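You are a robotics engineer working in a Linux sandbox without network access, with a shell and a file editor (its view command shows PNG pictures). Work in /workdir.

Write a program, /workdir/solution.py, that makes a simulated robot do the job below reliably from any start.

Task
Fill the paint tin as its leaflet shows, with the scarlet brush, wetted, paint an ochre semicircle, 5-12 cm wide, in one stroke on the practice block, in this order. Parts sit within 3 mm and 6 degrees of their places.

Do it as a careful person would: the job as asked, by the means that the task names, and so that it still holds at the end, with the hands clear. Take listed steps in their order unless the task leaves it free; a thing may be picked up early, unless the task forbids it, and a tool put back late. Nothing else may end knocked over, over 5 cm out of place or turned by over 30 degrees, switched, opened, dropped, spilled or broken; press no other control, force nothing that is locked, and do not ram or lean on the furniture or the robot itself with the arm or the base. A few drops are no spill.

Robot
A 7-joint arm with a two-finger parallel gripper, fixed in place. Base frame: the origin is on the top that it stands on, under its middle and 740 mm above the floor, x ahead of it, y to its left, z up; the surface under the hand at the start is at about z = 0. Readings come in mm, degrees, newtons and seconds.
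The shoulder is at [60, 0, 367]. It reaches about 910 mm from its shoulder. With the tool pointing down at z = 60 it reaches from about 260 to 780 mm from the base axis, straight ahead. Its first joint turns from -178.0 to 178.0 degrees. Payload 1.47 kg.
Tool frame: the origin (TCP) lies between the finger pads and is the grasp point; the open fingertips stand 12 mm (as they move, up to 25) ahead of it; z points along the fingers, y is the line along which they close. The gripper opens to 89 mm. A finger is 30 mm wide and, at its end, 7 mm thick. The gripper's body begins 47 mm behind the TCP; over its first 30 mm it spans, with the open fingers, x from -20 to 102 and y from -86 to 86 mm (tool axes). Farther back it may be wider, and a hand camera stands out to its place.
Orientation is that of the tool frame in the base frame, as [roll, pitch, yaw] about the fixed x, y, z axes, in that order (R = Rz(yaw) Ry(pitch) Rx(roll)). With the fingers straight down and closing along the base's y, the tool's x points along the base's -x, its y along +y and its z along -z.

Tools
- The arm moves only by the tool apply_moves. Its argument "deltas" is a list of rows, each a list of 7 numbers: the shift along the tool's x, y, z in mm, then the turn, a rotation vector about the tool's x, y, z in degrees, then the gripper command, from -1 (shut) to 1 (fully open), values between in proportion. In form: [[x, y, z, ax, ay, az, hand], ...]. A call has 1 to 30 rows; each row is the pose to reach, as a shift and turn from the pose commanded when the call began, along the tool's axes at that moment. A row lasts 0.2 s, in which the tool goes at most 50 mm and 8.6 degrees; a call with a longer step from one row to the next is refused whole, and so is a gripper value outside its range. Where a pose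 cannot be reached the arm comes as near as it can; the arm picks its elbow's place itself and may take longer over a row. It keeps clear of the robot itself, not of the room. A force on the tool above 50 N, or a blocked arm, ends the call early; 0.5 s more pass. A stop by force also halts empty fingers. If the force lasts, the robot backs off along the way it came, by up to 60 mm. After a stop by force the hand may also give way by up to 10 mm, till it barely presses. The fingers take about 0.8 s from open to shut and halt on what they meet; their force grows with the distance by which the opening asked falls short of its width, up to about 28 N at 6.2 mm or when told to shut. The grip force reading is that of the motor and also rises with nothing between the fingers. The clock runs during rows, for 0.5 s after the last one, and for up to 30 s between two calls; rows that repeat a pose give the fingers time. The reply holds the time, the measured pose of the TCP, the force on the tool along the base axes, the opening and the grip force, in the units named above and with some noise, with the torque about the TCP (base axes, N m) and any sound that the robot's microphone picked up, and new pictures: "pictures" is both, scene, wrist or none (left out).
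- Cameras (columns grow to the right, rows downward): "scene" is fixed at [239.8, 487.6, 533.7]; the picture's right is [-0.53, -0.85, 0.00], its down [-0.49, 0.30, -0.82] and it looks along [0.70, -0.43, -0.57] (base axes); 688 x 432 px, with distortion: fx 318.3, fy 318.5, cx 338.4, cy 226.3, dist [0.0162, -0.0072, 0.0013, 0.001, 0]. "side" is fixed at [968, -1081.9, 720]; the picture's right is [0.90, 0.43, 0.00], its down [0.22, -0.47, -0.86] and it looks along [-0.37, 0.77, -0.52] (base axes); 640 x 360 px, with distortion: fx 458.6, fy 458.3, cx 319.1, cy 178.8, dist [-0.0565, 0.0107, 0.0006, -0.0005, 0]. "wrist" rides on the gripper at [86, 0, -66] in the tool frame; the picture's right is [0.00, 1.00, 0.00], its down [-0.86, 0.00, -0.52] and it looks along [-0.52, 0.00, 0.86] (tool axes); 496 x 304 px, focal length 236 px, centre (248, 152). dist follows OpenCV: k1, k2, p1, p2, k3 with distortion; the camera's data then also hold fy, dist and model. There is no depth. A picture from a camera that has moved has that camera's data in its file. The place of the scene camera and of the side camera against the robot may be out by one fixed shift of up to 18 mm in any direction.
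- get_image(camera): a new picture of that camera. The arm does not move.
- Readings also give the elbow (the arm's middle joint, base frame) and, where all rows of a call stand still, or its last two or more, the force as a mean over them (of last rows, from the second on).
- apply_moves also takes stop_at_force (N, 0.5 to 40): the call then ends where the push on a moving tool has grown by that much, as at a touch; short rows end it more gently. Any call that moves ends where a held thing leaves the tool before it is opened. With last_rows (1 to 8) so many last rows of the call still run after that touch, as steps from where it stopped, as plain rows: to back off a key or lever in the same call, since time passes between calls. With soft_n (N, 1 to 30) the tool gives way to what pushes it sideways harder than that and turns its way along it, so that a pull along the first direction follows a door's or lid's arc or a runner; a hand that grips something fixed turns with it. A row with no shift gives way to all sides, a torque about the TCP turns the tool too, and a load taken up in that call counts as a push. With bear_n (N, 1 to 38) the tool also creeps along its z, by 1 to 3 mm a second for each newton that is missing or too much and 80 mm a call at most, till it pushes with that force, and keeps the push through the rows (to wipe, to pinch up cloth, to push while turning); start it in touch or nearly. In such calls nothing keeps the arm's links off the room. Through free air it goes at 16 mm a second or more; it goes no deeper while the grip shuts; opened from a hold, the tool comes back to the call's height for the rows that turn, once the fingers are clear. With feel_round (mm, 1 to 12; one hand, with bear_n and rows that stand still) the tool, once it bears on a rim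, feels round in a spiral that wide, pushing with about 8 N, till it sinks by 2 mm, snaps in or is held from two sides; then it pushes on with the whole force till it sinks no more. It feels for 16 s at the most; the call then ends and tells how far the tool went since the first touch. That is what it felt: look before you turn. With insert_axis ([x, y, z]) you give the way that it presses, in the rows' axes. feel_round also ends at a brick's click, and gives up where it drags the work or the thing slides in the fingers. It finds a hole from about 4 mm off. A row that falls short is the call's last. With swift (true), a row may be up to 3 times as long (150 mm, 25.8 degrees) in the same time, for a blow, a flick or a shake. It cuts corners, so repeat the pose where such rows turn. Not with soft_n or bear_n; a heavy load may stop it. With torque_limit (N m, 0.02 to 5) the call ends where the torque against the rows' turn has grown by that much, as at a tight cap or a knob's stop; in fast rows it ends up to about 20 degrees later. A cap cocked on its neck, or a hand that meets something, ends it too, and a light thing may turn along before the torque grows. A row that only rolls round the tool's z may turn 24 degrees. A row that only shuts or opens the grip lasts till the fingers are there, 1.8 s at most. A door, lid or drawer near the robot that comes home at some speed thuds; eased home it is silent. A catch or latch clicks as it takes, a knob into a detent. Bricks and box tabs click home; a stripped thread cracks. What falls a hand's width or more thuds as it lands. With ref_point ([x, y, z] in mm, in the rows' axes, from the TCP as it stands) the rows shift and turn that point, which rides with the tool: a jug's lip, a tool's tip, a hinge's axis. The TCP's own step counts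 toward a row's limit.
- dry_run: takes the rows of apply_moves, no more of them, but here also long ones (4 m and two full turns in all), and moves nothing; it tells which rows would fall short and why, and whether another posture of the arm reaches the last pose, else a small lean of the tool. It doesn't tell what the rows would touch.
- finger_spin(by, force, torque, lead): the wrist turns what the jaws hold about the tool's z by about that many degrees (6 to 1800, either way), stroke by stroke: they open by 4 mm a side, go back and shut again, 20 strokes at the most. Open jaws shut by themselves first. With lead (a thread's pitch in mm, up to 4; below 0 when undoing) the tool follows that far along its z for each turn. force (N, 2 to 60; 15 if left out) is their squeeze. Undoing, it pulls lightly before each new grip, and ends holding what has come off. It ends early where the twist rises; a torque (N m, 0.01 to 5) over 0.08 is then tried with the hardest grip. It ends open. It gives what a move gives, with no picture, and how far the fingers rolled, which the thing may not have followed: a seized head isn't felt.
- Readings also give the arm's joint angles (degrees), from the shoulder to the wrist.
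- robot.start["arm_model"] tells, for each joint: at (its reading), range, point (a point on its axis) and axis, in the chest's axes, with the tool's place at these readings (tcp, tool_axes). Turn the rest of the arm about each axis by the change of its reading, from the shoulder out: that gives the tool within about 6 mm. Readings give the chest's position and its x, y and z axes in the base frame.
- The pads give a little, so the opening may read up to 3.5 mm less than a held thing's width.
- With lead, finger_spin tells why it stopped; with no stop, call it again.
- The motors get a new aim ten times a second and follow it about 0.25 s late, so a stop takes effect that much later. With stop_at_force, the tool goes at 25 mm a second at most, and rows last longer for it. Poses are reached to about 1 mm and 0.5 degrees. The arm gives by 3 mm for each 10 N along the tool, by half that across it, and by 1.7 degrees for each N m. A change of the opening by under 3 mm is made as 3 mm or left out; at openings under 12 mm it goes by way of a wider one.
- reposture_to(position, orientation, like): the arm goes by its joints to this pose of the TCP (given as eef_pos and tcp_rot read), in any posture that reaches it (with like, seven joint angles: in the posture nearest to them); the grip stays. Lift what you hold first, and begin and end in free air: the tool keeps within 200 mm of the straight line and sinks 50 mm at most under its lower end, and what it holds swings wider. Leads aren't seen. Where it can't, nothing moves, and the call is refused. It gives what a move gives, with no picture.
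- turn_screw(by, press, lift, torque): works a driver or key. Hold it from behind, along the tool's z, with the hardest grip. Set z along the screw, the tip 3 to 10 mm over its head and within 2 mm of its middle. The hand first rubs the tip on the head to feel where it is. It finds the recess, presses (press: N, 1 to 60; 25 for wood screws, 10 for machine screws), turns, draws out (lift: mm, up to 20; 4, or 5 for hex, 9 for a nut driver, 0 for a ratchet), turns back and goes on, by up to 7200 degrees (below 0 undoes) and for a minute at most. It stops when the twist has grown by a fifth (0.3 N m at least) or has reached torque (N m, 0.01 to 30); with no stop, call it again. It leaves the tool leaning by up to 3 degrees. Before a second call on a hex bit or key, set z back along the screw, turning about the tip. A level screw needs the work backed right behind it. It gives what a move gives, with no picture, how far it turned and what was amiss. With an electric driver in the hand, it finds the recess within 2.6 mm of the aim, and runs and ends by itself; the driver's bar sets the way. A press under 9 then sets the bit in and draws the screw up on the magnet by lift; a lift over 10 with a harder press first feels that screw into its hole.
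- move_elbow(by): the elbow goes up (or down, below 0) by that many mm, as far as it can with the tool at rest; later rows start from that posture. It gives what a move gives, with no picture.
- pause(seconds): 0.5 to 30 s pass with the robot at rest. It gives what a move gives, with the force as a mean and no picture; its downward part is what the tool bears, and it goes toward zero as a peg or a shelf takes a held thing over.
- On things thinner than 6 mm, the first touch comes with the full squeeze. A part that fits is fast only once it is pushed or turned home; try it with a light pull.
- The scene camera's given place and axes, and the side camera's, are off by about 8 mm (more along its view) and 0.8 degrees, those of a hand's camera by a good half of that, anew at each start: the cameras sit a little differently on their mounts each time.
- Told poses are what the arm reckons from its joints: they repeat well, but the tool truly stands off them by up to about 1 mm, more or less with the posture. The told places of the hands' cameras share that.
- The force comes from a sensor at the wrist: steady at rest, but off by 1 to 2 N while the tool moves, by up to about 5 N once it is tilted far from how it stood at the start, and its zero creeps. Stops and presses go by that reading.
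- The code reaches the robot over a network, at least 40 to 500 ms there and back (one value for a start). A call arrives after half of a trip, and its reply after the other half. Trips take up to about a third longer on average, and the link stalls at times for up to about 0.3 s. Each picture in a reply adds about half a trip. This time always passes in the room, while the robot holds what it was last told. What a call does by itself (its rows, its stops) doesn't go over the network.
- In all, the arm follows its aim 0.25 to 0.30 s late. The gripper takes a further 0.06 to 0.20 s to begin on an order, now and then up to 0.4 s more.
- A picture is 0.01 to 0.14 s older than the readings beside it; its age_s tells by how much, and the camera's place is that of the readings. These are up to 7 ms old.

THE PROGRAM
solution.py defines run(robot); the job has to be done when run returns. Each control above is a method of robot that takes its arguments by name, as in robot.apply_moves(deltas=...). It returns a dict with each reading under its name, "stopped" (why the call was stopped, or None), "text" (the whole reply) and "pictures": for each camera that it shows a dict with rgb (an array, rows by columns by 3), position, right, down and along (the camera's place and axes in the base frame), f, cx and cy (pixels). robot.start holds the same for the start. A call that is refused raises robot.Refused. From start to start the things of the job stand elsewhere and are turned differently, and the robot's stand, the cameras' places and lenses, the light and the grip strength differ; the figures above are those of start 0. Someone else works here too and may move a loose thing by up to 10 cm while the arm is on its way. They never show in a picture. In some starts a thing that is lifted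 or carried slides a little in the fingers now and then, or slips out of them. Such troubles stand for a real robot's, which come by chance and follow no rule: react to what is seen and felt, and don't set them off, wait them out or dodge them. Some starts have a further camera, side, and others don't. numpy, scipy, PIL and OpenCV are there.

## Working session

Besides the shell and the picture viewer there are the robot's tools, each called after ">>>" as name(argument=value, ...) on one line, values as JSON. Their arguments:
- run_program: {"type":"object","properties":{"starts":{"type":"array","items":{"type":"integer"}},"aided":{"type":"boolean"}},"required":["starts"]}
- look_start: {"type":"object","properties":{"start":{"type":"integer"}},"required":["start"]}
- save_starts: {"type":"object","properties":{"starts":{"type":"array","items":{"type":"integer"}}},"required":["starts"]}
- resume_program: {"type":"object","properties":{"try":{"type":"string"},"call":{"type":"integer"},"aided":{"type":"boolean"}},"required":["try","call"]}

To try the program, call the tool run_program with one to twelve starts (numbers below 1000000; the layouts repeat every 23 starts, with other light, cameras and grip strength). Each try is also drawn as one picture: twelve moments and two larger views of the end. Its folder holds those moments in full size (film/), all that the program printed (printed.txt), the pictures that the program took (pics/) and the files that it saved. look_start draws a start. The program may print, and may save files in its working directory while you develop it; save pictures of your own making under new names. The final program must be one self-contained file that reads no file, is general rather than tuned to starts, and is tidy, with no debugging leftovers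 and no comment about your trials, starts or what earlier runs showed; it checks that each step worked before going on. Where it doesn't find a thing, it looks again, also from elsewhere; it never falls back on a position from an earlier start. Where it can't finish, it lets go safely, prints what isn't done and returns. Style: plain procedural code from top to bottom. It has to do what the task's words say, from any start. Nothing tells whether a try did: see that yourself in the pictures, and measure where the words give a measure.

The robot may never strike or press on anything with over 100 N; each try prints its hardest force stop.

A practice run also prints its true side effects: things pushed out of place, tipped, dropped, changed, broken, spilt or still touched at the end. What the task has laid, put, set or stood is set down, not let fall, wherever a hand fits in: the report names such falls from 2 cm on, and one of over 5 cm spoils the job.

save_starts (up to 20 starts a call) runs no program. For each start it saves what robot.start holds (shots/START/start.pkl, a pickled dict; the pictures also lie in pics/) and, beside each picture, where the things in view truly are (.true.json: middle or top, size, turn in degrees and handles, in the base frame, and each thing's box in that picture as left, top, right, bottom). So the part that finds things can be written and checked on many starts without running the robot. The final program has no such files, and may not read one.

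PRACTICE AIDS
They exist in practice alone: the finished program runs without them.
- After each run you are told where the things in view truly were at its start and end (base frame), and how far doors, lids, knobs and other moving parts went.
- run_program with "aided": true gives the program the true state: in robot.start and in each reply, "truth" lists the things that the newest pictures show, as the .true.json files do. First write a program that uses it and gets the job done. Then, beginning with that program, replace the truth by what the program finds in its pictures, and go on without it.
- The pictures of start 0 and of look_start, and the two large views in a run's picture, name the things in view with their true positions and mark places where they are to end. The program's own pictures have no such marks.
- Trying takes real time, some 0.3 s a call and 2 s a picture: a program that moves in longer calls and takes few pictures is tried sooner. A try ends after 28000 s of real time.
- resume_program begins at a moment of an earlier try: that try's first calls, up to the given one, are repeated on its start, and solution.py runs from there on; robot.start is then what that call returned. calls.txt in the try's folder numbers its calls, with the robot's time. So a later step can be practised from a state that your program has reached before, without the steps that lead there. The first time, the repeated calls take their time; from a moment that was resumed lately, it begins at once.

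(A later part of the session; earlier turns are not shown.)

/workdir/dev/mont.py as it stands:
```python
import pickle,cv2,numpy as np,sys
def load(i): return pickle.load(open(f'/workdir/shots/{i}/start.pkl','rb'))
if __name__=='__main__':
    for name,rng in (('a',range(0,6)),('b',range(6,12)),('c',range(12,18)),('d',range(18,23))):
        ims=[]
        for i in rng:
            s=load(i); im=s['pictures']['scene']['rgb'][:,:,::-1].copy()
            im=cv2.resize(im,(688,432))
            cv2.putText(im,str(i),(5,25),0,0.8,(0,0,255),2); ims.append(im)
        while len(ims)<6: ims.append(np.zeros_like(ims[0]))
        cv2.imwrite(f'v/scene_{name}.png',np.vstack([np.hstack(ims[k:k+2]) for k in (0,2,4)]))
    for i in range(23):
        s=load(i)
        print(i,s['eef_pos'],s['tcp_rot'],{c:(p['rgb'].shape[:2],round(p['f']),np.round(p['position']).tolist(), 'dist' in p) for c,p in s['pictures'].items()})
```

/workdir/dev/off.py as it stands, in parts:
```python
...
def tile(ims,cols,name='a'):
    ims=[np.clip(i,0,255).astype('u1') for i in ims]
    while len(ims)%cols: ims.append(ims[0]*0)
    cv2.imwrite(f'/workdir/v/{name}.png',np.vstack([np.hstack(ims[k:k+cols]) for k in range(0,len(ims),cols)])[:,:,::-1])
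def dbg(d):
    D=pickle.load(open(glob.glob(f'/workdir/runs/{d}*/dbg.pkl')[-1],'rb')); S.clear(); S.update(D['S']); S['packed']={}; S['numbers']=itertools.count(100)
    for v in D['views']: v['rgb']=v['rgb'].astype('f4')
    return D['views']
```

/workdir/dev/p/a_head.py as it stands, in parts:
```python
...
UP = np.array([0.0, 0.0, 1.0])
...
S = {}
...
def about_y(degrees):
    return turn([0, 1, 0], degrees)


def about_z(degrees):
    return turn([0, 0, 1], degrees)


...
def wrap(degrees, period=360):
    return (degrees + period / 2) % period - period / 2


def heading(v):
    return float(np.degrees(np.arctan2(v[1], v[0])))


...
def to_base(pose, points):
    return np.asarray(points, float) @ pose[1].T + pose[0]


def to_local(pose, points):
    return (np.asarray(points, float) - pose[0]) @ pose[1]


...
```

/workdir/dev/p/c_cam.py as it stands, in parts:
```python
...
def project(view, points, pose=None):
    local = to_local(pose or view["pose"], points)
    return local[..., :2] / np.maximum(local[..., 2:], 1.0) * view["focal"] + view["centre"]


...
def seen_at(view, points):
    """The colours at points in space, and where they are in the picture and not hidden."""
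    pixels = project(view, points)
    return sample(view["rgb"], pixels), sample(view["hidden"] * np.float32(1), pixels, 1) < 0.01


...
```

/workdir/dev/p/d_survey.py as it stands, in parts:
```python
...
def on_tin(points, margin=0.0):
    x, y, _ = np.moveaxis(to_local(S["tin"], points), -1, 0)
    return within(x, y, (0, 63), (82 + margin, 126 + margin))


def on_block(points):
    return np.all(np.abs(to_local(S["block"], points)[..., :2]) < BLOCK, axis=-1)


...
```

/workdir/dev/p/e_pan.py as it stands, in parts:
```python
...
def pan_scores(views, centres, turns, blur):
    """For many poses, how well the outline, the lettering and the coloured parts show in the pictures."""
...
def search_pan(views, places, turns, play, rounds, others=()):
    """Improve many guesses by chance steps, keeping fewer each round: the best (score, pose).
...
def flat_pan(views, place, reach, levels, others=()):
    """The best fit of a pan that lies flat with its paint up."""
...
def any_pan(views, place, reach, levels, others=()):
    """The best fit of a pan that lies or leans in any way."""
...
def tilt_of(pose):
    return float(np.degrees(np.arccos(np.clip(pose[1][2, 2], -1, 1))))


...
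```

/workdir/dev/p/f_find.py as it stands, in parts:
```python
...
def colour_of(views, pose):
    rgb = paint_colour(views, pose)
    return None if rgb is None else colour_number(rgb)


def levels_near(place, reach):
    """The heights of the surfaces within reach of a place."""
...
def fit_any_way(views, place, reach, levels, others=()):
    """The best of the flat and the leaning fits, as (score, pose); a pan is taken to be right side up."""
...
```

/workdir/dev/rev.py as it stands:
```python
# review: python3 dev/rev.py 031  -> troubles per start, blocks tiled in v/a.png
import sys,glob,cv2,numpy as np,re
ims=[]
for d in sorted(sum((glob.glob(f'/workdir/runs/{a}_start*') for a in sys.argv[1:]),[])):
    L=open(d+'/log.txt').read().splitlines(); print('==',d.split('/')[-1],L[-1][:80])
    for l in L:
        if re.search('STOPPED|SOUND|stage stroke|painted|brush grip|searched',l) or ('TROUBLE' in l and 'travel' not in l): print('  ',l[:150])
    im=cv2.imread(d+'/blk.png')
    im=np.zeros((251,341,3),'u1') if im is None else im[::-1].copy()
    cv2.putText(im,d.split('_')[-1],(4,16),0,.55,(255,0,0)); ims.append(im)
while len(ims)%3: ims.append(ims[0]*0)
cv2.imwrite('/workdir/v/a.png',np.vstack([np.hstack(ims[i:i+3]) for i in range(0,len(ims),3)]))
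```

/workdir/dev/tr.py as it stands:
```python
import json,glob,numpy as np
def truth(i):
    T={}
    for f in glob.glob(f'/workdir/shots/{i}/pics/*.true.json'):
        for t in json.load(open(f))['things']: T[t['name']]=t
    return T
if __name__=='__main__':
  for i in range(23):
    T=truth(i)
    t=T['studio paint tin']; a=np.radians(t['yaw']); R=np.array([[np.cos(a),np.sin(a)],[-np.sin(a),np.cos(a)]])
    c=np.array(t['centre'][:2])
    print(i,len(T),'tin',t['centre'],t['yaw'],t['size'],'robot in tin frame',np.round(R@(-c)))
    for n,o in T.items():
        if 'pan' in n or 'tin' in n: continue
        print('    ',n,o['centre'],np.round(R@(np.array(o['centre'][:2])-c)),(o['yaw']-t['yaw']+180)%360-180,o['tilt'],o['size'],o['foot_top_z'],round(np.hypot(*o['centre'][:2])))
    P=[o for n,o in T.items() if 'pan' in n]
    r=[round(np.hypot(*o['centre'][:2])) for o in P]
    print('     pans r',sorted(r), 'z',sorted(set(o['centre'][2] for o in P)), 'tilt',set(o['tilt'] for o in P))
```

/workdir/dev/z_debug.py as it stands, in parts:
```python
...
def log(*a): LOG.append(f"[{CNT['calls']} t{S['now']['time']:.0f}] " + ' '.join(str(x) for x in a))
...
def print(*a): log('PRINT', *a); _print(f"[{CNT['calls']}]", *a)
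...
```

```bash
cd /workdir && python3 dev/rev.py 040 | cut -c1-220 | head -60; sed -n 1,400p runs/040_start38/log.txt | awk -F'[][ ]' '$2>150 && $2<560' | cut -c1-230 | head -170
```

```text
== 040_start38 [3377 t7236] PRINT Not done: the turquoise pan, the sap green pan, the burnt umb
   [201 t393] STOPPED reposture_to the held thing left the tool; the commanded pose is now the measured one
   [201 t393] set_aside TROUBLE something stopped the arm on its way
   [332 t643] STOPPED reposture_to the held thing left the tool; the commanded pose is now the measured one
   [543 t1095] search_for_pans TROUBLE a pan was not found
   [784 t1631] search_for_pans TROUBLE a pan was not found
   [992 t2073] search_for_pans TROUBLE a pan was not found
   [1200 t2528] search_for_pans TROUBLE a pan was not found
   [1410 t2976] search_for_pans TROUBLE a pan was not found
   [1608 t3400] search_for_pans TROUBLE a pan was not found
   [1800 t3817] search_for_pans TROUBLE a pan was not found
   [2011 t4284] search_for_pans TROUBLE a pan was not found
   [2209 t4708] search_for_pans TROUBLE a pan was not found
   [2402 t5121] search_for_pans TROUBLE a pan was not found
   [2593 t5542] search_for_pans TROUBLE a pan was not found
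   [2782 t5948] search_for_pans TROUBLE a pan was not found
   [2990 t6391] search_for_pans TROUBLE a pan was not found
   [3179 t6810] search_for_pans TROUBLE a pan was not found
   [3375 t7232] search_for_pans TROUBLE a pan was not found
== 040_start41 [498 t1075] PRINT The tin is filled and the semicircle is painted.
   [169 t365] check_pan TROUBLE the pan did not show as it was
   [366 t782] check_pan TROUBLE the pan did not show as it was
   [456 t963] brush grip [180.0, -22.0, 11.3, 13.2, 86.7] [  26.   75.    1.   46.  -16.   40. -143.]
   [482 t1035] stage stroke 240 27 43 [ -2.  33.  11. 120.  30.  18. -81.] [180.0, 39.8, 11.3, 13.2, 87.9]
   [496 t1072] painted True v113
   [498 t1075] PRINT The tin is filled and the semicircle is painted.
== 040_start43 [546 t1025] PRINT The tin is filled and the semicircle is painted.
   [506 t932] brush grip [180.0, 0.0, 15.0, 13.2, 83.0] [-24.   9.  -2. 164.   1.   7. -71.]
   [532 t993] stage stroke 260 35 86 [ -12.    2.    1.  164.   30.   17. -120.] [180.0, 37.6, 15.0, 13.2, 83.0]
   [544 t1022] painted True v119
   [546 t1025] PRINT The tin is filled and the semicircle is painted.
== 040_start44 [479 t929] PRINT The tin is filled and the semicircle is painted.
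   [436 t827] brush grip [180.0, 0.0, 15.0, 13.2, 83.0] [  8.   6.  -0. 169.  -3.   5. -80.]
   [465 t896] stage stroke 300 35 80 [  25.   -4.   -0.  171.   40.   19. -134.] [180.0, 41.0, 15.0, 13.2, 82.0]
   [477 t926] painted True v106
   [479 t929] PRINT The tin is filled and the semicircle is painted.
[152 t310]   down err(tool) [ 0.2  0.1 -8.4] rot [-0.1 -0.   0.2] stopped
[152 t310] touch 4.4 [-0.1, -0.7, -0.2] 30.0
[155 t314]   down err(tool) [ 0.8 -0.4 -9.3] rot [ 0.2  0.3 -0.3] stopped
[155 t314] touch 5.3 [0.2, -0.5, 0.0] 30.0
[158 t318]   down err(tool) [ 0.6 -0.2 -4.4] rot [-0.1 -0.   0.2] stopped
[158 t318] touch 0.4 [-1.0, -0.4, -0.3] 30.0
[161 t322] tin True [242.  353.8  -0. ] -89.43 v51
[161 t322] sits 0 True | lemon yellow w d[-0.4 -0.6  0.5] tilt 0 yaw 91.0
[164 t327] check_pan 1 v52 24.3 | yellow ochre w d[-0.7  0.1  0.5] tilt 0 yaw 24.0
[166 t331]   down err(tool) [-0.9  0.3 -0.3] rot [ 0.2 -0.4 -0.1] 
[168 t334] took 30.0 27.9
[170 t337] tin True [242.1 353.6  -0.1] -89.34 v53
[172 t344]   down err(tool) [ 0.2 -0.3 -4.4] rot [-0.  -0.1 -0.1] stopped
[172 t344] touch 0.4 [-0.5, -0.5, -0.4] 30.0
[175 t348] tin True [241.9 353.5  -0.2] -89.37 v54
[175 t348] sits 1 True | yellow ochre w d[0.5 0.4 0.7] tilt 0 yaw 91.0
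[178 t352] check_pan 2 v55 148.3 | orange whole p d[-1.1  0.2  0.5] tilt 0 yaw 148.0
[180 t356]   down err(tool) [ 0.1 -0.3 -0.1] rot [0.1 0.  0. ] 
[182 t359] took 30.0 27.6
[185 t363] tin True [241.8 353.9  -0.2] -89.37 v56
[187 t370]   down err(tool) [-0.7 -0.2 -4.1] rot [-0.1 -0.1  0. ] stopped
[187 t370] touch 0.1 [0.1, -1.1, -0.1] 30.0
[190 t373] tin True [242.3 353.5  -0. ] -89.35 v57
[190 t373] sits 2 True | orange whole p d[-1.2  1.2  0.5] tilt 0 yaw 91.0
[190 t373] turning 3 0 ([270.0, 30.0, 0.0, 8.0, 0.6], 30.0, np.float64(33.0), np.float64(7.7), array([ 76.,  71.,  -8.,  57., -20.,  29.,  51.]))
[195 t383] check_pan 3 v58 129.5 | cadmium red wh d[-0.8 -0.2  0.5] tilt 0 yaw -51.0
[197 t387]   down err(tool) [-0.1  0.1 -0.3] rot [-0.2  0.3  0.3] 
[199 t390] took 18.9 27.8
[201 t393] STOPPED reposture_to the held thing left the tool; the commanded pose is now the measured one
[201 t393] travel TROUBLE something stopped the arm on its way
[201 t393] set_aside TROUBLE something stopped the arm on its way
[201 t393] PRINT Trying again: something stopped the arm on its way
[209 t405] examine [-338.4   91.6   86.3] v60 None 
[214 t416] examine [-357.   102.5   14. ] v62 (3, 0, 119) | cadmium red wh d[-1.2 -0.4  0.5] tilt 0 yaw -61.0
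[214 t416] turning 3 0 ([270.0, 20.0, 0.0, 4.0, 0.3], 20.0, np.float64(33.0), np.float64(5.8), array([ 74.,  71.,  -4.,  51., -14.,  44.,  53.]))
[217 t424] check_pan 3 v63 118.8 | cadmium red wh d[-0.5  0.2  0.5] tilt 0 yaw -61.0
[219 t428]   down err(tool) [-0.1 -0.2 -0.4] rot [-0.1  0.1  0.2] 
[221 t431] took 18.9 27.8
[227 t444]   down err(tool) [ 3.  -0.1 -7.6] rot [0.1 0.3 0. ] stopped
[227 t444] touch 0.2 [-0.4, -0.6, -0.2] 18.9
[229 t447] aside [-139.8   35.3   12. ]
[231 t449] examine [-139.8   35.3   12. ] v64 (3, 0, 28) | cadmium red wh d[-0.5 -0.6  0.5] tilt 0 yaw -151.0
[234 t455] check_pan 3 v65 28.2 | cadmium red wh d[-0.1  0.4  0.5] tilt 0 yaw -151.0
[236 t458]   down err(tool) [-0.4 -0.3 -0.3] rot [-0.   0.  -0.1] 
[238 t462] took 30.0 27.6
[240 t466] tin True [242.3 354.3   0.2] -89.31 v66
[242 t472]   down err(tool) [ 0.2  0.3 -4.1] rot [-0.  -0.1 -0. ] stopped
[242 t472] touch 0.1 [-0.3, -0.6, 0.4] 30.0
[245 t476] tin True [242.1 354.5   0. ] -89.33 v67
[245 t476] sits 3 True | cadmium red wh d[-0.2 -1.1  0.5] tilt 0 yaw 91.0
[245 t476] turning 4 0 ([270.0, 10.0, 0.0, 0.0, 1.4], 10.0, np.float64(33.0), np.float64(3.7), array([78., 61., -0., 69., -1., 40.,  5.]))
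[249 t485] check_pan 4 v68 162.8 | rose whole pan d[-0.2  0.8  0.5] tilt 0 yaw 163.0
[251 t489]   down err(tool) [-0.2  0.8 -0.7] rot [-0.1  0.2 -0.2] 
[253 t492] took 18.9 27.6
[257 t501]   down err(tool) [  2.5   0.2 -11.1] rot [-0.  -0.   0.1] stopped
[257 t501] touch 3.38 [-0.4, -1.0, 0.0] 18.9
[259 t504] aside [-179.5   -5.    12. ]
[261 t509] examine [-179.5   -5.    12. ] v69 (4, 0, 162) | rose whole pan d[ 0.1 -0.2  0.5] tilt 0 yaw 163.0
[264 t514] check_pan 4 v70 162.6 | rose whole pan d[-0.7  0.3  0.5] tilt 0 yaw 163.0
[266 t518]   down err(tool) [0.1 0.2 0.5] rot [0.1 0.  0.1] 
[268 t521] took 30.0 28.4
[271 t528] tin True [242.3 354.3   0.2] -89.34 v71
[273 t535]   down err(tool) [-0.6  0.3 -3.6] rot [-0.1  0.1  0.2] stopped
[273 t535] touch -0.4 [-0.4, -0.1, 0.1] 30.0
[276 t538] tin True [242.3 354.2   0. ] -89.32 v72
[276 t538] sits 4 True | rose whole pan d[-0.7 -0.9  0.5] tilt 0 yaw -90.0
[276 t538] turning 5 41 ([90.0, -30.0, 0.0, 0.0, 2.2], -15.0, np.float64(33.0), np.float64(4.9), array([ 89.,  41.,  -5., 104., -15.,  30., 106.]))
[280 t547] check_pan 5 v73 -97.3 | violet whole p d[-1.  -0.3 -1.2] tilt 41 yaw -96.0
[282 t552]   down err(tool) [ 0.1 -0.3 -0.1] rot [ 0.1  0.1 -0.1] 
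[284 t555] took 19.2 27.9
[289 t567]   down err(tool) [-2.3 -0.5 -7.9] rot [ 0.1 -0.1 -0.1] stopped
[289 t567] touch 0.24 [-0.3, -0.9, 0.1] 19.2
[291 t569] aside [-139.8   14.9   12. ]
[293 t574] examine [-139.8   14.9   12. ] v74 (5, 0, 128) | violet whole p d[-0.2 -0.1  0.5] tilt 0 yaw -52.0
[296 t579] check_pan 5 v75 127.3 | violet whole p d[ 0.4 -0.3  0.5] tilt 0 yaw -52.0
[298 t582]   down err(tool) [ 0.  -0.   0.2] rot [ 0.3 -0.1  0. ] 
[300 t585] took 30.0 27.6
[302 t588] tin True [242.2 354.5   0.2] -89.24 v76
[304 t594]   down err(tool) [ 0.5  0.3 -5.7] rot [-0.1  0.  -0. ] stopped
[304 t594] touch 1.7 [-0.3, -0.7, 0.4] 30.0
[307 t599] tin True [242.1 353.1   0.5] -88.89 v77
[307 t599] sits 5 True | violet whole p d[-0.3  0.7 -0. ] tilt 0 yaw -89.0
[312 t607] check_pan 6 v78 89.5 | cobalt blue wh d[-1.1 -0.2  0.5] tilt 0 yaw 89.0
[314 t611]   down err(tool) [ 0.4  0.3 -0.4] rot [-0.2  0.1  0.4] 
[316 t614] took 30.0 27.9
[319 t618] tin True [242.4 353.4  -0.4] -89.33 v79
[321 t625]   down err(tool) [ 0.5 -0.5 -4.7] rot [ 0.1 -0.  -0. ] stopped
[321 t625] touch 0.7 [-0.8, -0.3, 0.0] 30.0
[324 t629] tin True [242.3 353.2  -0.2] -89.35 v80
[324 t629] sits 6 True | cobalt blue wh d[-0.6  0.4  0.7] tilt 0 yaw 91.0
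[327 t633] check_pan 7 v81 116.8 | turquoise whol d[-0.6 -0.   0.5] tilt 0 yaw -63.0
[329 t637]   down err(tool) [-0.3  0.4 -0.3] rot [ 0.1 -0.1 -0. ] 
[331 t640] took 30.0 27.6
[332 t643] STOPPED reposture_to the held thing left the tool; the commanded pose is now the measured one
[332 t643] travel TROUBLE something stopped the arm on its way
[332 t643] PRINT Trying again: something stopped the arm on its way
[344 t665] examine [-31.9 -10.7  76.9] v85 None 
[353 t682] examine [-12. -10.  18.] v88 None 
[355 t685] examine [ 64.5 -43.   18. ] v89 None 
[365 t702] examine [-12.  -4.  18.] v93 None 
[369 t711] examine [-34.5 -16.   18. ] v95 None 
[371 t713] examine [-6. -7. 18.] v96 None 
[379 t730] examine [255.  26.  18.] v99 None 
[381 t732] examine [256.5  -2.5  18. ] v100 None 
[420 t811] travel TROUBLE no free way
[463 t900] examine [322.5 110.   14. ] v122 None 
[471 t916] examine [11.9 36.  21.5] v125 None 
[478 t934] examine [35.7 36.  21.5] v128 None 
[485 t952] examine [-11.9  36.   21.5] v131 None 
[492 t970] examine [-59.5 -10.   21.5] v134 None 
[499 t988] examine [59.5 36.  21.5] v137 None 
[506 t1006] examine [-35.7  36.   21.5] v140 None 
[513 t1024] examine [-59.5  36.   21.5] v143 None 
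[520 t1042] examine [-86.6 -95.   13. ] v146 None 
[527 t1057] examine [  97.  -160.9    5.4] v149 None 
[535 t1076] examine [-141.8  -68.3   17.4] v152 None 
[543 t1095] examine [-203.   181.6   17.4] v155 None 
[543 t1095] search_for_pans TROUBLE a pan was not found
[543 t1095] PRINT Trying again: a pan was not found
[553 t1116] examine [-58.5 159.5  18. ] v159 None [ WARN:0@0.010] global loadsave.cpp:275 findDecoder imread_('/workdir/runs/040_start38/blk.png'): can't open/read file: check file path/integrity
```

```bash
cd /workdir && cat dev/t42.py; cat dev/off.py; python3 - <<'E'
import pickle,cv2,numpy as np
d=pickle.load(open('runs/040_start38/dbg.pkl','rb'))
V=d['views'][:165]
d['views']=V
pickle.dump(d,open('runs/040_start38/dbg.pkl','wb'))
ims=[V[k]['rgb'][:,:,::-1] for k in (82,83,84,85,86,87)]
cv2.imwrite('v/a.png',np.vstack([np.hstack(ims[:3]),np.hstack(ims[3:])]))
for k in range(82,90): print(k,V[k]['call'],[ (t['centre'],t['tilt'],t['yaw']) for n,t in V[k]['truth'].items() if 'turq' in n])
E
```

```text
# re-run examine offline on logged views: python3 dev/t42.py run_dir  (old result vs new)
exec(open('dev/off.py').read()); import re
def replay(n, pick=lambda l:True):
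    D=pickle.load(open(f'runs/{n}/dbg.pkl','rb')); S.clear(); S.update(D['S']); S['packed']={}; S['numbers']=itertools.count(100); V=D['views']
    L=open(f'runs/{n}/log.txt').read().splitlines(); last=-1
    for l in L:
        m=re.match(r'\[(\d+) t\d+\] examine \[([^\]]*)\] v(\d+) (.*)',l)
        if not m or not pick(l): continue
        v=int(m[3]); place=to_base(V[v]['tin'],np.array(m[2].split(),float))
        vs=[k for k in range(max(v-3,0),v+1) if np.linalg.norm(project(V[k],np.array([*place[:2],18]))-[248,133])<25 and abs(np.linalg.norm(V[k]['pose'][0]-[*place[:2],18])-165)<100]
        yield l,place,[{**V[k],'rgb':V[k]['rgb'].astype('f4')} for k in vs][-3:],V[v]
def known_from_truth(view,place,skip):
    S['tin']=view['tin']; S['seated']=set(view['seated']); S['pans']=[]
def second(vs,place):
    levels=levels_near(place,26); levels=levels+[l+11 for l in levels]; others=known_pans(place,60); t=time.time()
    a=flat_pan(vs,place,19,levels,others); b=fit_any_way(vs,place,19,levels,others)
    return ' / '.join(f"{s:.0f} c{colour_of(vs,p)} t{tilt_of(p):.0f} {to_local(S['tin'],p[0]).round()}" for s,p in (a,b))+f' {time.time()-t:.0f}s'
n=sys.argv[1]; k=0
for l,place,vs,v in replay(n,lambda l:'None' in l and int(l[1:].split()[0])<int(sys.argv[2])):
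    if len(vs)<3: continue
    known_from_truth(v,place,None)
    for nm,t in v['truth'].items():
        if 'pan' in nm and nm[:-10] in NAMES and not (n=='039_start38' and ('lemon' in nm or ('black' in nm and k%2==0))) and t['tilt']==0: note_pan((np.array(t['centre'],float),about_z(t['yaw'])),NAMES.index(nm[:-10]))
    k+=1; print(l[:50],'=>',second(vs,place))
import sys,glob,pickle,time
sys.path.insert(0,'/workdir/dev')
for f in sorted(glob.glob('/workdir/dev/p/[a-y]_*.py')): exec(compile(open(f).read(),f,'exec'))
from mont import load
from tr import truth
np.set_printoptions(suppress=True,precision=2,linewidth=170)
def offline(i):
    s=load(i); S.clear(); S.update(now=s, grip=1.0, load=None, boxes={}, packed={}, hands={}, mount=np.zeros(6), seated=set(), pans=[], chance=np.random.default_rng(0), edges=pan_edges())
    learn_arm(s); stand_obstacles(); return s

import json
def data(i):
    f=sorted(glob.glob(f'/workdir/runs/*_start{i}/data.pkl'))[-1]; D=pickle.load(open(f,'rb')); offline(i); S['mount']=D['mount']; set_tin(D['tin'])
    for v in D['survey']+D['cup']+[v for n,vs in D['close'] for v in vs]: v['rgb']=v['rgb'].astype('f4')
    S['white']=white_balance(D['survey'])
    return D
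def picview(d,n,gap=88.8):
    p=json.load(open(f'{d}/pics/{n}_wrist.json')); p['rgb']=cv2.imread(f'{d}/pics/{n}_wrist.png')[:,:,::-1]
    v=make_view(p); R=v['told'][1]@CAMERA_AXES.T
    return hand_view(p,(v['told'][0]-R@CAMERA_AT,R),gap)
def picnames(d): return sorted(f.split('/')[-1].split('_')[0] for f in glob.glob(d+'/pics/*_wrist.png'))
def tile(ims,cols,name='a'):
    ims=[np.clip(i,0,255).astype('u1') for i in ims]
    while len(ims)%cols: ims.append(ims[0]*0)
    cv2.imwrite(f'/workdir/v/{name}.png',np.vstack([np.hstack(ims[k:k+cols]) for k in range(0,len(ims),cols)])[:,:,::-1])
def dbg(d):
    D=pickle.load(open(glob.glob(f'/workdir/runs/{d}*/dbg.pkl')[-1],'rb')); S.clear(); S.update(D['S']); S['packed']={}; S['numbers']=itertools.count(100)
    for v in D['views']: v['rgb']=v['rgb'].astype('f4')
    return D['views']
82 337 [([227.0, 374.0, 27.0], 180, 124.0)]
83 340 [([227.0, 374.0, 27.0], 180, 124.0)]
84 342 [([227.0, 374.0, 27.0], 180, 124.0)]
85 344 [([227.0, 374.0, 27.0], 180, 124.0)]
86 347 [([227.0, 374.0, 27.0], 180, 124.0)]
87 350 [([227.0, 374.0, 27.0], 180, 124.0)]
88 353 [([227.0, 374.0, 27.0], 180, 124.0)]
89 355 [([227.0, 374.0, 27.0], 180, 124.0)]
```

View /workdir/v/a.png

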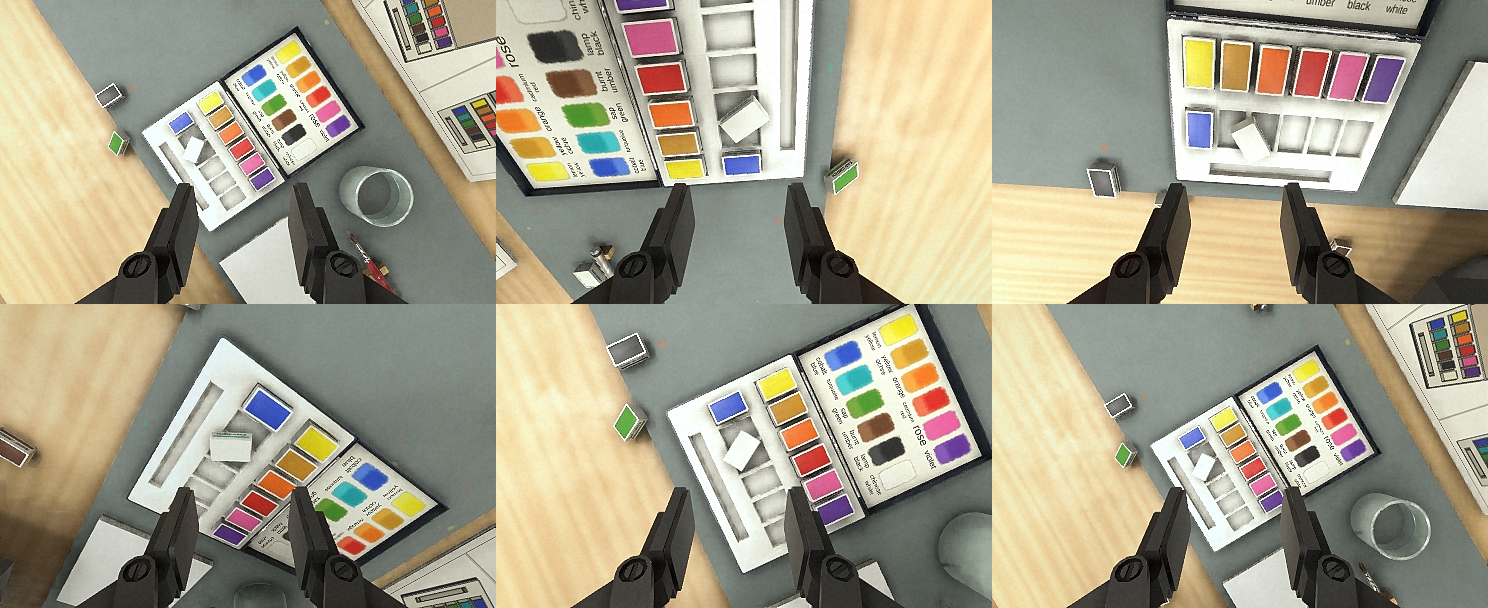

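```bash
cd /workdir && cat > dev/t43.py <<'E'
exec(open('dev/off.py').read())
V=dbg('040_start38')
S['seated']=set(range(7)); S['pans']=[]
for ks,loc in (((83,84,85),(-31.9,-10.7)),((86,87,88),(-12,-10)),((91,92,93),(-12,-4))):
    vs=[V[k] for k in ks]; S['tin']=vs[-1]['tin']
    place=to_base(S['tin'],[*loc,0]); levels=levels_near(place,26); place[2]=max(levels)+5.5
    true=(np.array([227,374,26.5]),about_z(124)@about_y(180))
    print(ks,levels,'true local',to_local(S['tin'],true[0]))
    for v in vs: print('  truth parts',pan_scores([v],true[0][None],true[1][None],0.6), pan_scores([v],true[0][None],about_z(124)[None],0.6))
    s,p=search_pan(vs,(true[0]-5.5*UP)[None],true[1][None],np.array([1,1,0,0,0,3]),[(1,80,0.6)]*4); print('  refined',s,p[0],pan_scores(vs,p[0][None],p[1][None],0.6))
    f=lambda r:f"{r[0]:.0f} t{tilt_of(r[1]):.0f} {to_local(S['tin'],r[1][0]).round()} yaw{heading(r[1][1][:,0]):.0f}"
    print('  flat1',f(flat_pan(vs[:1],place,11,levels)),' any1',f(any_pan(vs[:1],place,11,levels)))
    print('  flat3',f(flat_pan(vs,place,11,levels)),' any3',f(any_pan(vs,place,11,levels)),' anyway',f(fit_any_way(vs,place,11,levels)))
ims=[]
for k in (83,84,85,86):
    v=V[k]; c=project(v,np.array([227,374,26.5])).astype(int); ims.append(cv2.resize(v['rgb'][c[1]-45:c[1]+45,c[0]-45:c[0]+45],None,fx=4,fy=4,interpolation=cv2.INTER_CUBIC))
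tile(ims,4)
E
python3 dev/t43.py
```

```text
(83, 84, 85) [16.0, 21.0] true local [-20.04 -14.65  26.44]
  truth parts [[22.53 -0.03 -4.11]] [[ 22.53  -1.02 -70.06]]
  truth parts [[19.49 -0.29 -1.5 ]] [[ 19.49  -0.69 -60.88]]
  truth parts [[19.88 -1.27  8.49]] [[ 19.88   3.35 -67.82]]
  refined 22.339488983154297 [227.2  374.26  26.5 ] [[21.76 -0.74  1.45]]
  flat1 30 t0 [-19. -15.  26.] yaw124  any1 34 t170 [-21. -15.  25.] yaw120
  flat3 23 t0 [-20. -14.  26.] yaw122  any3 27 t7 [-20. -14.  25.] yaw-56  anyway 23 t0 [-20. -14.  26.] yaw122
(86, 87, 88) [16.0, 21.0] true local [-20.04 -14.65  26.44]
  truth parts [[31.82  0.    0.  ]] [[ 31.82   0.   -67.52]]
  truth parts [[22.8  -0.33 -1.03]] [[ 22.8   -0.37 -71.18]]
  truth parts [[21.89 -0.74  4.11]] [[ 21.89   2.04 -70.26]]
  refined 28.315689086914062 [227.55 374.8   26.5 ] [[28.74 -0.27 -1.73]]
  flat1 34 t0 [-21. -14.  21.] yaw124  any1 34 t3 [-21. -14.  23.] yaw-57
  flat3 29 t0 [-21. -14.  26.] yaw124  any3 30 t5 [-20. -14.  26.] yaw124  anyway 29 t0 [-21. -14.  26.] yaw124
(91, 92, 93) [16.0, 21.0] true local [-20.04 -14.65  26.44]
  truth parts [[19.74  0.42  4.27]] [[ 19.74   2.15 -63.63]]
  truth parts [[18.03 -1.29 -1.11]] [[ 18.03  -0.74 -64.5 ]]
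  truth parts [[16.42 -1.23 -1.73]] [[ 16.42  -0.67 -68.7 ]]
  refined 22.605966567993164 [227.5  374.45  26.5 ] [[21.92 -0.86 -0.25]]
  flat1 28 t0 [-23. -14.  21.] yaw123  any1 33 t173 [-18. -15.  29.] yaw-59
  flat3 23 t0 [-21. -14.  26.] yaw123  any3 27 t5 [-20. -14.  26.] yaw-57  anyway 24 t0 [-21. -14.  26.] yaw124
```

View /workdir/v/a.png

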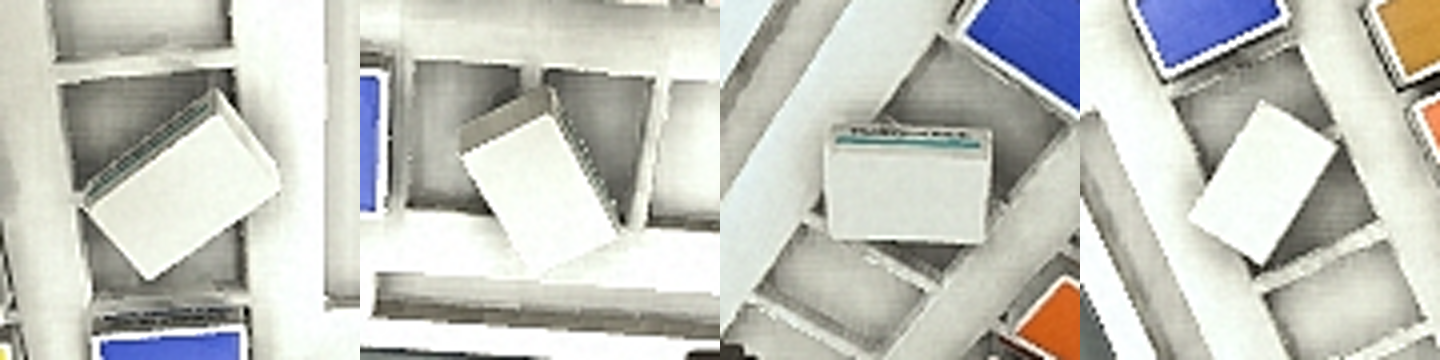

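```bash
cd /workdir && cat > dev/t44.py <<'E'
exec(open('dev/off.py').read())
import re
rng=np.random.default_rng(int(sys.argv[2]))
n=sys.argv[1]; V=dbg(n); S['pans']=[]
L=open(f'runs/{n}/log.txt').read().splitlines(); trip=[]
for l in L:
    m=re.match(r'\[(\d+) t\d+\] examine \[([^\]]*)\] v(\d+) (.*)',l)
    if not m or int(m[3])>=len(V): continue
    v=int(m[3]); S['tin']=V[v]['tin']; place=to_base(V[v]['tin'],np.array(m[2].split(),float))
    vs=[k for k in range(max(v-3,0),v+1) if np.linalg.norm(project(V[k],np.array([*place[:2],18]))-[248,133])<25 and abs(np.linalg.norm(V[k]['pose'][0]-[*place[:2],18])-165)<100][-3:]
    if len(vs)==3 and (on_tin(place,30) or on_block(place)): trip.append((vs,place))
print(len(trip))
for ks,place in trip[:int(sys.argv[3])]:
    vs=[V[k] for k in ks]; S['tin']=vs[-1]['tin']; S['seated']=set(vs[-1]['seated'])
    loose=[np.array(t['centre']) for nm,t in vs[-1]['truth'].items() if 'pan' in nm]
    for _ in range(3):
        for k in range(200):
            p=place+np.r_[rng.uniform(-55,55,2),0]
            if (on_tin(p) or on_block(p)) and min(np.linalg.norm((p-c)[:2]) for c in loose)>27 and all(seen_at(v,p*[1,1,0]+[0,0,20])[1] for v in vs): break
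        else: continue
        levels=levels_near(p,26); p[2]=max(levels)+5.5
        f=lambda r:f"{r[0]:3.0f} t{tilt_of(r[1]):3.0f} {to_local(S['tin'],r[1][0]).round()} yaw{wrap(heading(r[1][1][:,0])-heading(S['tin'][1][:,0]),180):4.0f} {pan_scores(vs,r[1][0][None],r[1][1][None],0.6)[0].round()} c{colour_of(vs,r[1])}"
        print(ks[0],' flat1 %3.0f'%flat_pan(vs[:1],p,11,levels)[0],' flat3',f(flat_pan(vs,p,11,levels)),' anyway',f(fit_any_way(vs,p,11,levels)),flush=True)
E
(python3 dev/t44.py 040_start38 1 10 > /tmp/g1.txt &  python3 dev/t44.py 039_start38 2 8 > /tmp/g2.txt; wait); cat /tmp/g1.txt /tmp/g2.txt
```

```text
11
83  flat1  14  flat3  -1 t  0 [ 28. -13.  26.] yaw -90 [  1.  -2. -37.] c11  anyway   4 t135 [13. -7. 37.] yaw  41 [ 1. -1.  3.] cNone
83  flat1   4  flat3   4 t  0 [-23. -61.  17.] yaw -89 [  2.   1. -34.] c10  anyway   7 t 34 [-28. -49.  22.] yaw  88 [  6.   1. -52.] c11
83  flat1   5  flat3   6 t  0 [  8. -35.  17.] yaw  90 [  5.   2. -34.] c11  anyway   7 t109 [ -7. -52.  25.] yaw  84 [-3. -3. 13.] cNone
85  flat1   9  flat3   2 t  0 [ 13. -13.  26.] yaw -90 [  2.  -1. -32.] c11  anyway  13 t  0 [ 5. 14. 21.] yaw -89 [ 13.  -0. -20.] c11
85  flat1  11  flat3   1 t  0 [ 30. -13.  26.] yaw -89 [  1.  -0. -29.] c11  anyway   5 t 13 [ 24. -13.  28.] yaw  89 [  5.  -0. -38.] c11
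85  flat1   4  flat3   2 t  0 [ -5. -61.  21.] yaw  90 [  2.  -1. -26.] c10  anyway  15 t 84 [-10. -57.  14.] yaw -36 [ 2. -3. 16.] cNone
91  flat1  17  flat3  -1 t  0 [ 30. -13.  26.] yaw -90 [ -0.  -1. -32.] c11  anyway   3 t 47 [ 31. -21.  37.] yaw -60 [  2.   1. -27.] c11
91  flat1  18  flat3   9 t  0 [23. 14. 21.] yaw -89 [  8.   1. -16.] c11  anyway   8 t  0 [17. 14. 21.] yaw  89 [  8.   0. -11.] c11
91  flat1   9  flat3   4 t  0 [-43. -35.  17.] yaw -88 [  4.   1. -36.] c11  anyway   4 t  0 [-43. -35.  17.] yaw -88 [  3.   1. -37.] c11
123  flat1  23  flat3   2 t  0 [69.  5. 17.] yaw  -0 [  4.  -2. -33.] c11  anyway  10 t 23 [56. 16. 19.] yaw -89 [ 11.  -1. -22.] c11
123  flat1  22  flat3   9 t  0 [-35.  73.  21.] yaw  89 [  8.   1. -56.] c11  anyway  37 t 93 [-26.  65.  31.] yaw -75 [11. -5. 30.] c11
123  flat1  20  flat3   6 t  0 [18. 71. 26.] yaw -88 [  5.   1. -36.] c11  anyway  31 t 93 [ 5. 65. 30.] yaw -62 [11. -3. 23.] c11
126  flat1  23  flat3   7 t  0 [52. 73. 21.] yaw -88 [  6.   1. -36.] c10  anyway  25 t 93 [49. 65. 30.] yaw -59 [ 7. -4. 22.] c10
126  flat1  21  flat3   6 t  0 [17. 14. 21.] yaw  88 [  8.  -2. -34.] c11  anyway   6 t  0 [ 7. 15. 21.] yaw -90 [  7.  -1. -47.] c11
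126  flat1  18  flat3   6 t  0 [-5. 57. 26.] yaw  89 [  4.   2. -41.] c11  anyway  36 t 92 [-19.  65.  31.] yaw -86 [12. -5. 28.] cNone
129  flat1  17  flat3   6 t  0 [-7. 71. 26.] yaw -88 [  6.   1. -37.] c10  anyway  32 t 92 [ 1. 65. 30.] yaw  52 [ 8. -2. 26.] c11
129  flat1  26  flat3  10 t  0 [-55.  74.  19.] yaw  90 [  7.   3. -50.] c11  anyway  30 t 93 [-49.  65.  31.] yaw  60 [13. -3. 20.] c11
129  flat1  21  flat3   7 t  0 [18. 60. 21.] yaw -88 [  7.  -0. -40.] c11  anyway  30 t 94 [13. 65. 30.] yaw  85 [10. -3. 23.] c11
132  flat1  12  flat3   7 t  0 [-40. -32.  21.] yaw -90 [  5.   1. -30.] c11  anyway   6 t  0 [-51. -32.  21.] yaw -89 [  6.   1. -23.] c11
132  flat1  11  flat3  10 t  0 [-69. -44.  17.] yaw   0 [ 11.  -2. -46.] c11  anyway  10 t  0 [-69. -44.  17.] yaw  -0 [ 11.  -2. -45.] c11
132  flat1   7  flat3   4 t  0 [-31. -61.  17.] yaw  90 [  3.   1. -23.] c10  anyway  21 t 94 [-37. -50.  23.] yaw  31 [-3. -5. 28.] c11
135  flat1  12  flat3   5 t  0 [69.  5. 17.] yaw   0 [  6.  -1. -36.] c11  anyway  12 t 21 [64. 16. 19.] yaw  86 [ 13.  -1. -36.] c11
135  flat1  19  flat3   4 t  0 [20. 82. 19.] yaw -84 [  4.   0. -43.] c11  anyway  13 t 82 [ 34. 100.  33.] yaw -76 [ 2. -2. 12.] c10
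135  flat1  25  flat3   7 t  0 [31. 60. 21.] yaw  87 [  6.   1. -34.] c11  anyway  30 t 92 [21. 67. 26.] yaw  30 [ 2. -1. 29.] c11
138  flat1  19  flat3   8 t  0 [-5. 14. 21.] yaw  88 [  8.  -0. -45.] c11  anyway   8 t  0 [-4. 13. 21.] yaw -88 [  7.   1. -27.] c11
138  flat1  18  flat3   3 t  0 [-18.  81.  21.] yaw -88 [  3.  -0. -45.] c11  anyway  12 t 49 [-26.  70.  33.] yaw  89 [  9.   3. -31.] c10
138  flat1  18  flat3  10 t  0 [-9. 57. 26.] yaw  88 [  9.   1. -32.] c11  anyway  28 t 94 [-26.  65.  30.] yaw  89 [ 9. -4. 24.] c11
141  flat1  24  flat3   2 t  0 [-37.  88.  19.] yaw  88 [ -0.   2. -40.] c7  anyway  10 t 93 [-35.  90.  36.] yaw  36 [ 4. -1.  7.] c7
141  flat1  22  flat3  11 t  0 [-41.  73.  21.] yaw -90 [  8.   3. -54.] c10  anyway  27 t 91 [-37.  64.  30.] yaw -67 [ 7. -4. 24.] c10
141  flat1  17  flat3   2 t  0 [-37.  88.  19.] yaw  89 [  0.   2. -41.] c7  anyway  13 t 81 [-34.  94.  33.] yaw   6 [-1. -2. 16.] c7
3
247  flat1  22  flat3   3 t  0 [-37. 133.  19.] yaw -90 [  2.   2. -33.] c11  anyway  11 t101 [-50. 141.  24.] yaw  86 [ 10.   2. -17.] cNone
247  flat1  16  flat3   3 t  0 [-13. 134.  19.] yaw -84 [  2.   1. -44.] c11  anyway  12 t 44 [-23. 133.  23.] yaw -90 [ 11.   1. -39.] c11
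247  flat1   4  flat3   4 t  0 [-71. 138.  19.] yaw   1 [  5.  -0. -32.] c10  anyway  11 t 94 [-77. 139.  24.] yaw -46 [-1. -3. 15.] cNone
331  flat1  11  flat3   0 t  0 [-18. 178.  19.] yaw -85 [  1.  -0. -46.] c10  anyway  14 t 81 [-14. 169.  31.] yaw   5 [ 3.  0. 11.] c2
331  flat1   6  flat3  -2 t  0 [-72. 149.  19.] yaw   9 [ -2.  -1. -30.] c11  anyway  16 t 88 [-81. 156.  22.] yaw -39 [ 2. -3. 17.] c10
331  flat1   9  flat3  -3 t  0 [-72. 149.  19.] yaw   9 [ -2.  -1. -30.] c11  anyway  15 t 88 [-82. 158.  21.] yaw -19 [ 2. -3. 16.] c10
335  flat1  18  flat3   1 t  0 [ 66. 134.  17.] yaw   0 [  3.  -2. -27.] c11  anyway  15 t105 [ 76. 152.  28.] yaw -41 [ 1. -2. 16.] c10
335  flat1  21  flat3   3 t  0 [ 26. 136.  19.] yaw  58 [  3.  -0. -35.] c11  anyway   9 t 89 [ 33. 144.  29.] yaw -88 [ 2. -0.  7.] c4
335  flat1  16  flat3   3 t  0 [ -6. 133.  19.] yaw  85 [  2.   1. -32.] c11  anyway  10 t 97 [ -8. 149.  30.] yaw  56 [3. 0. 6.] c1
```

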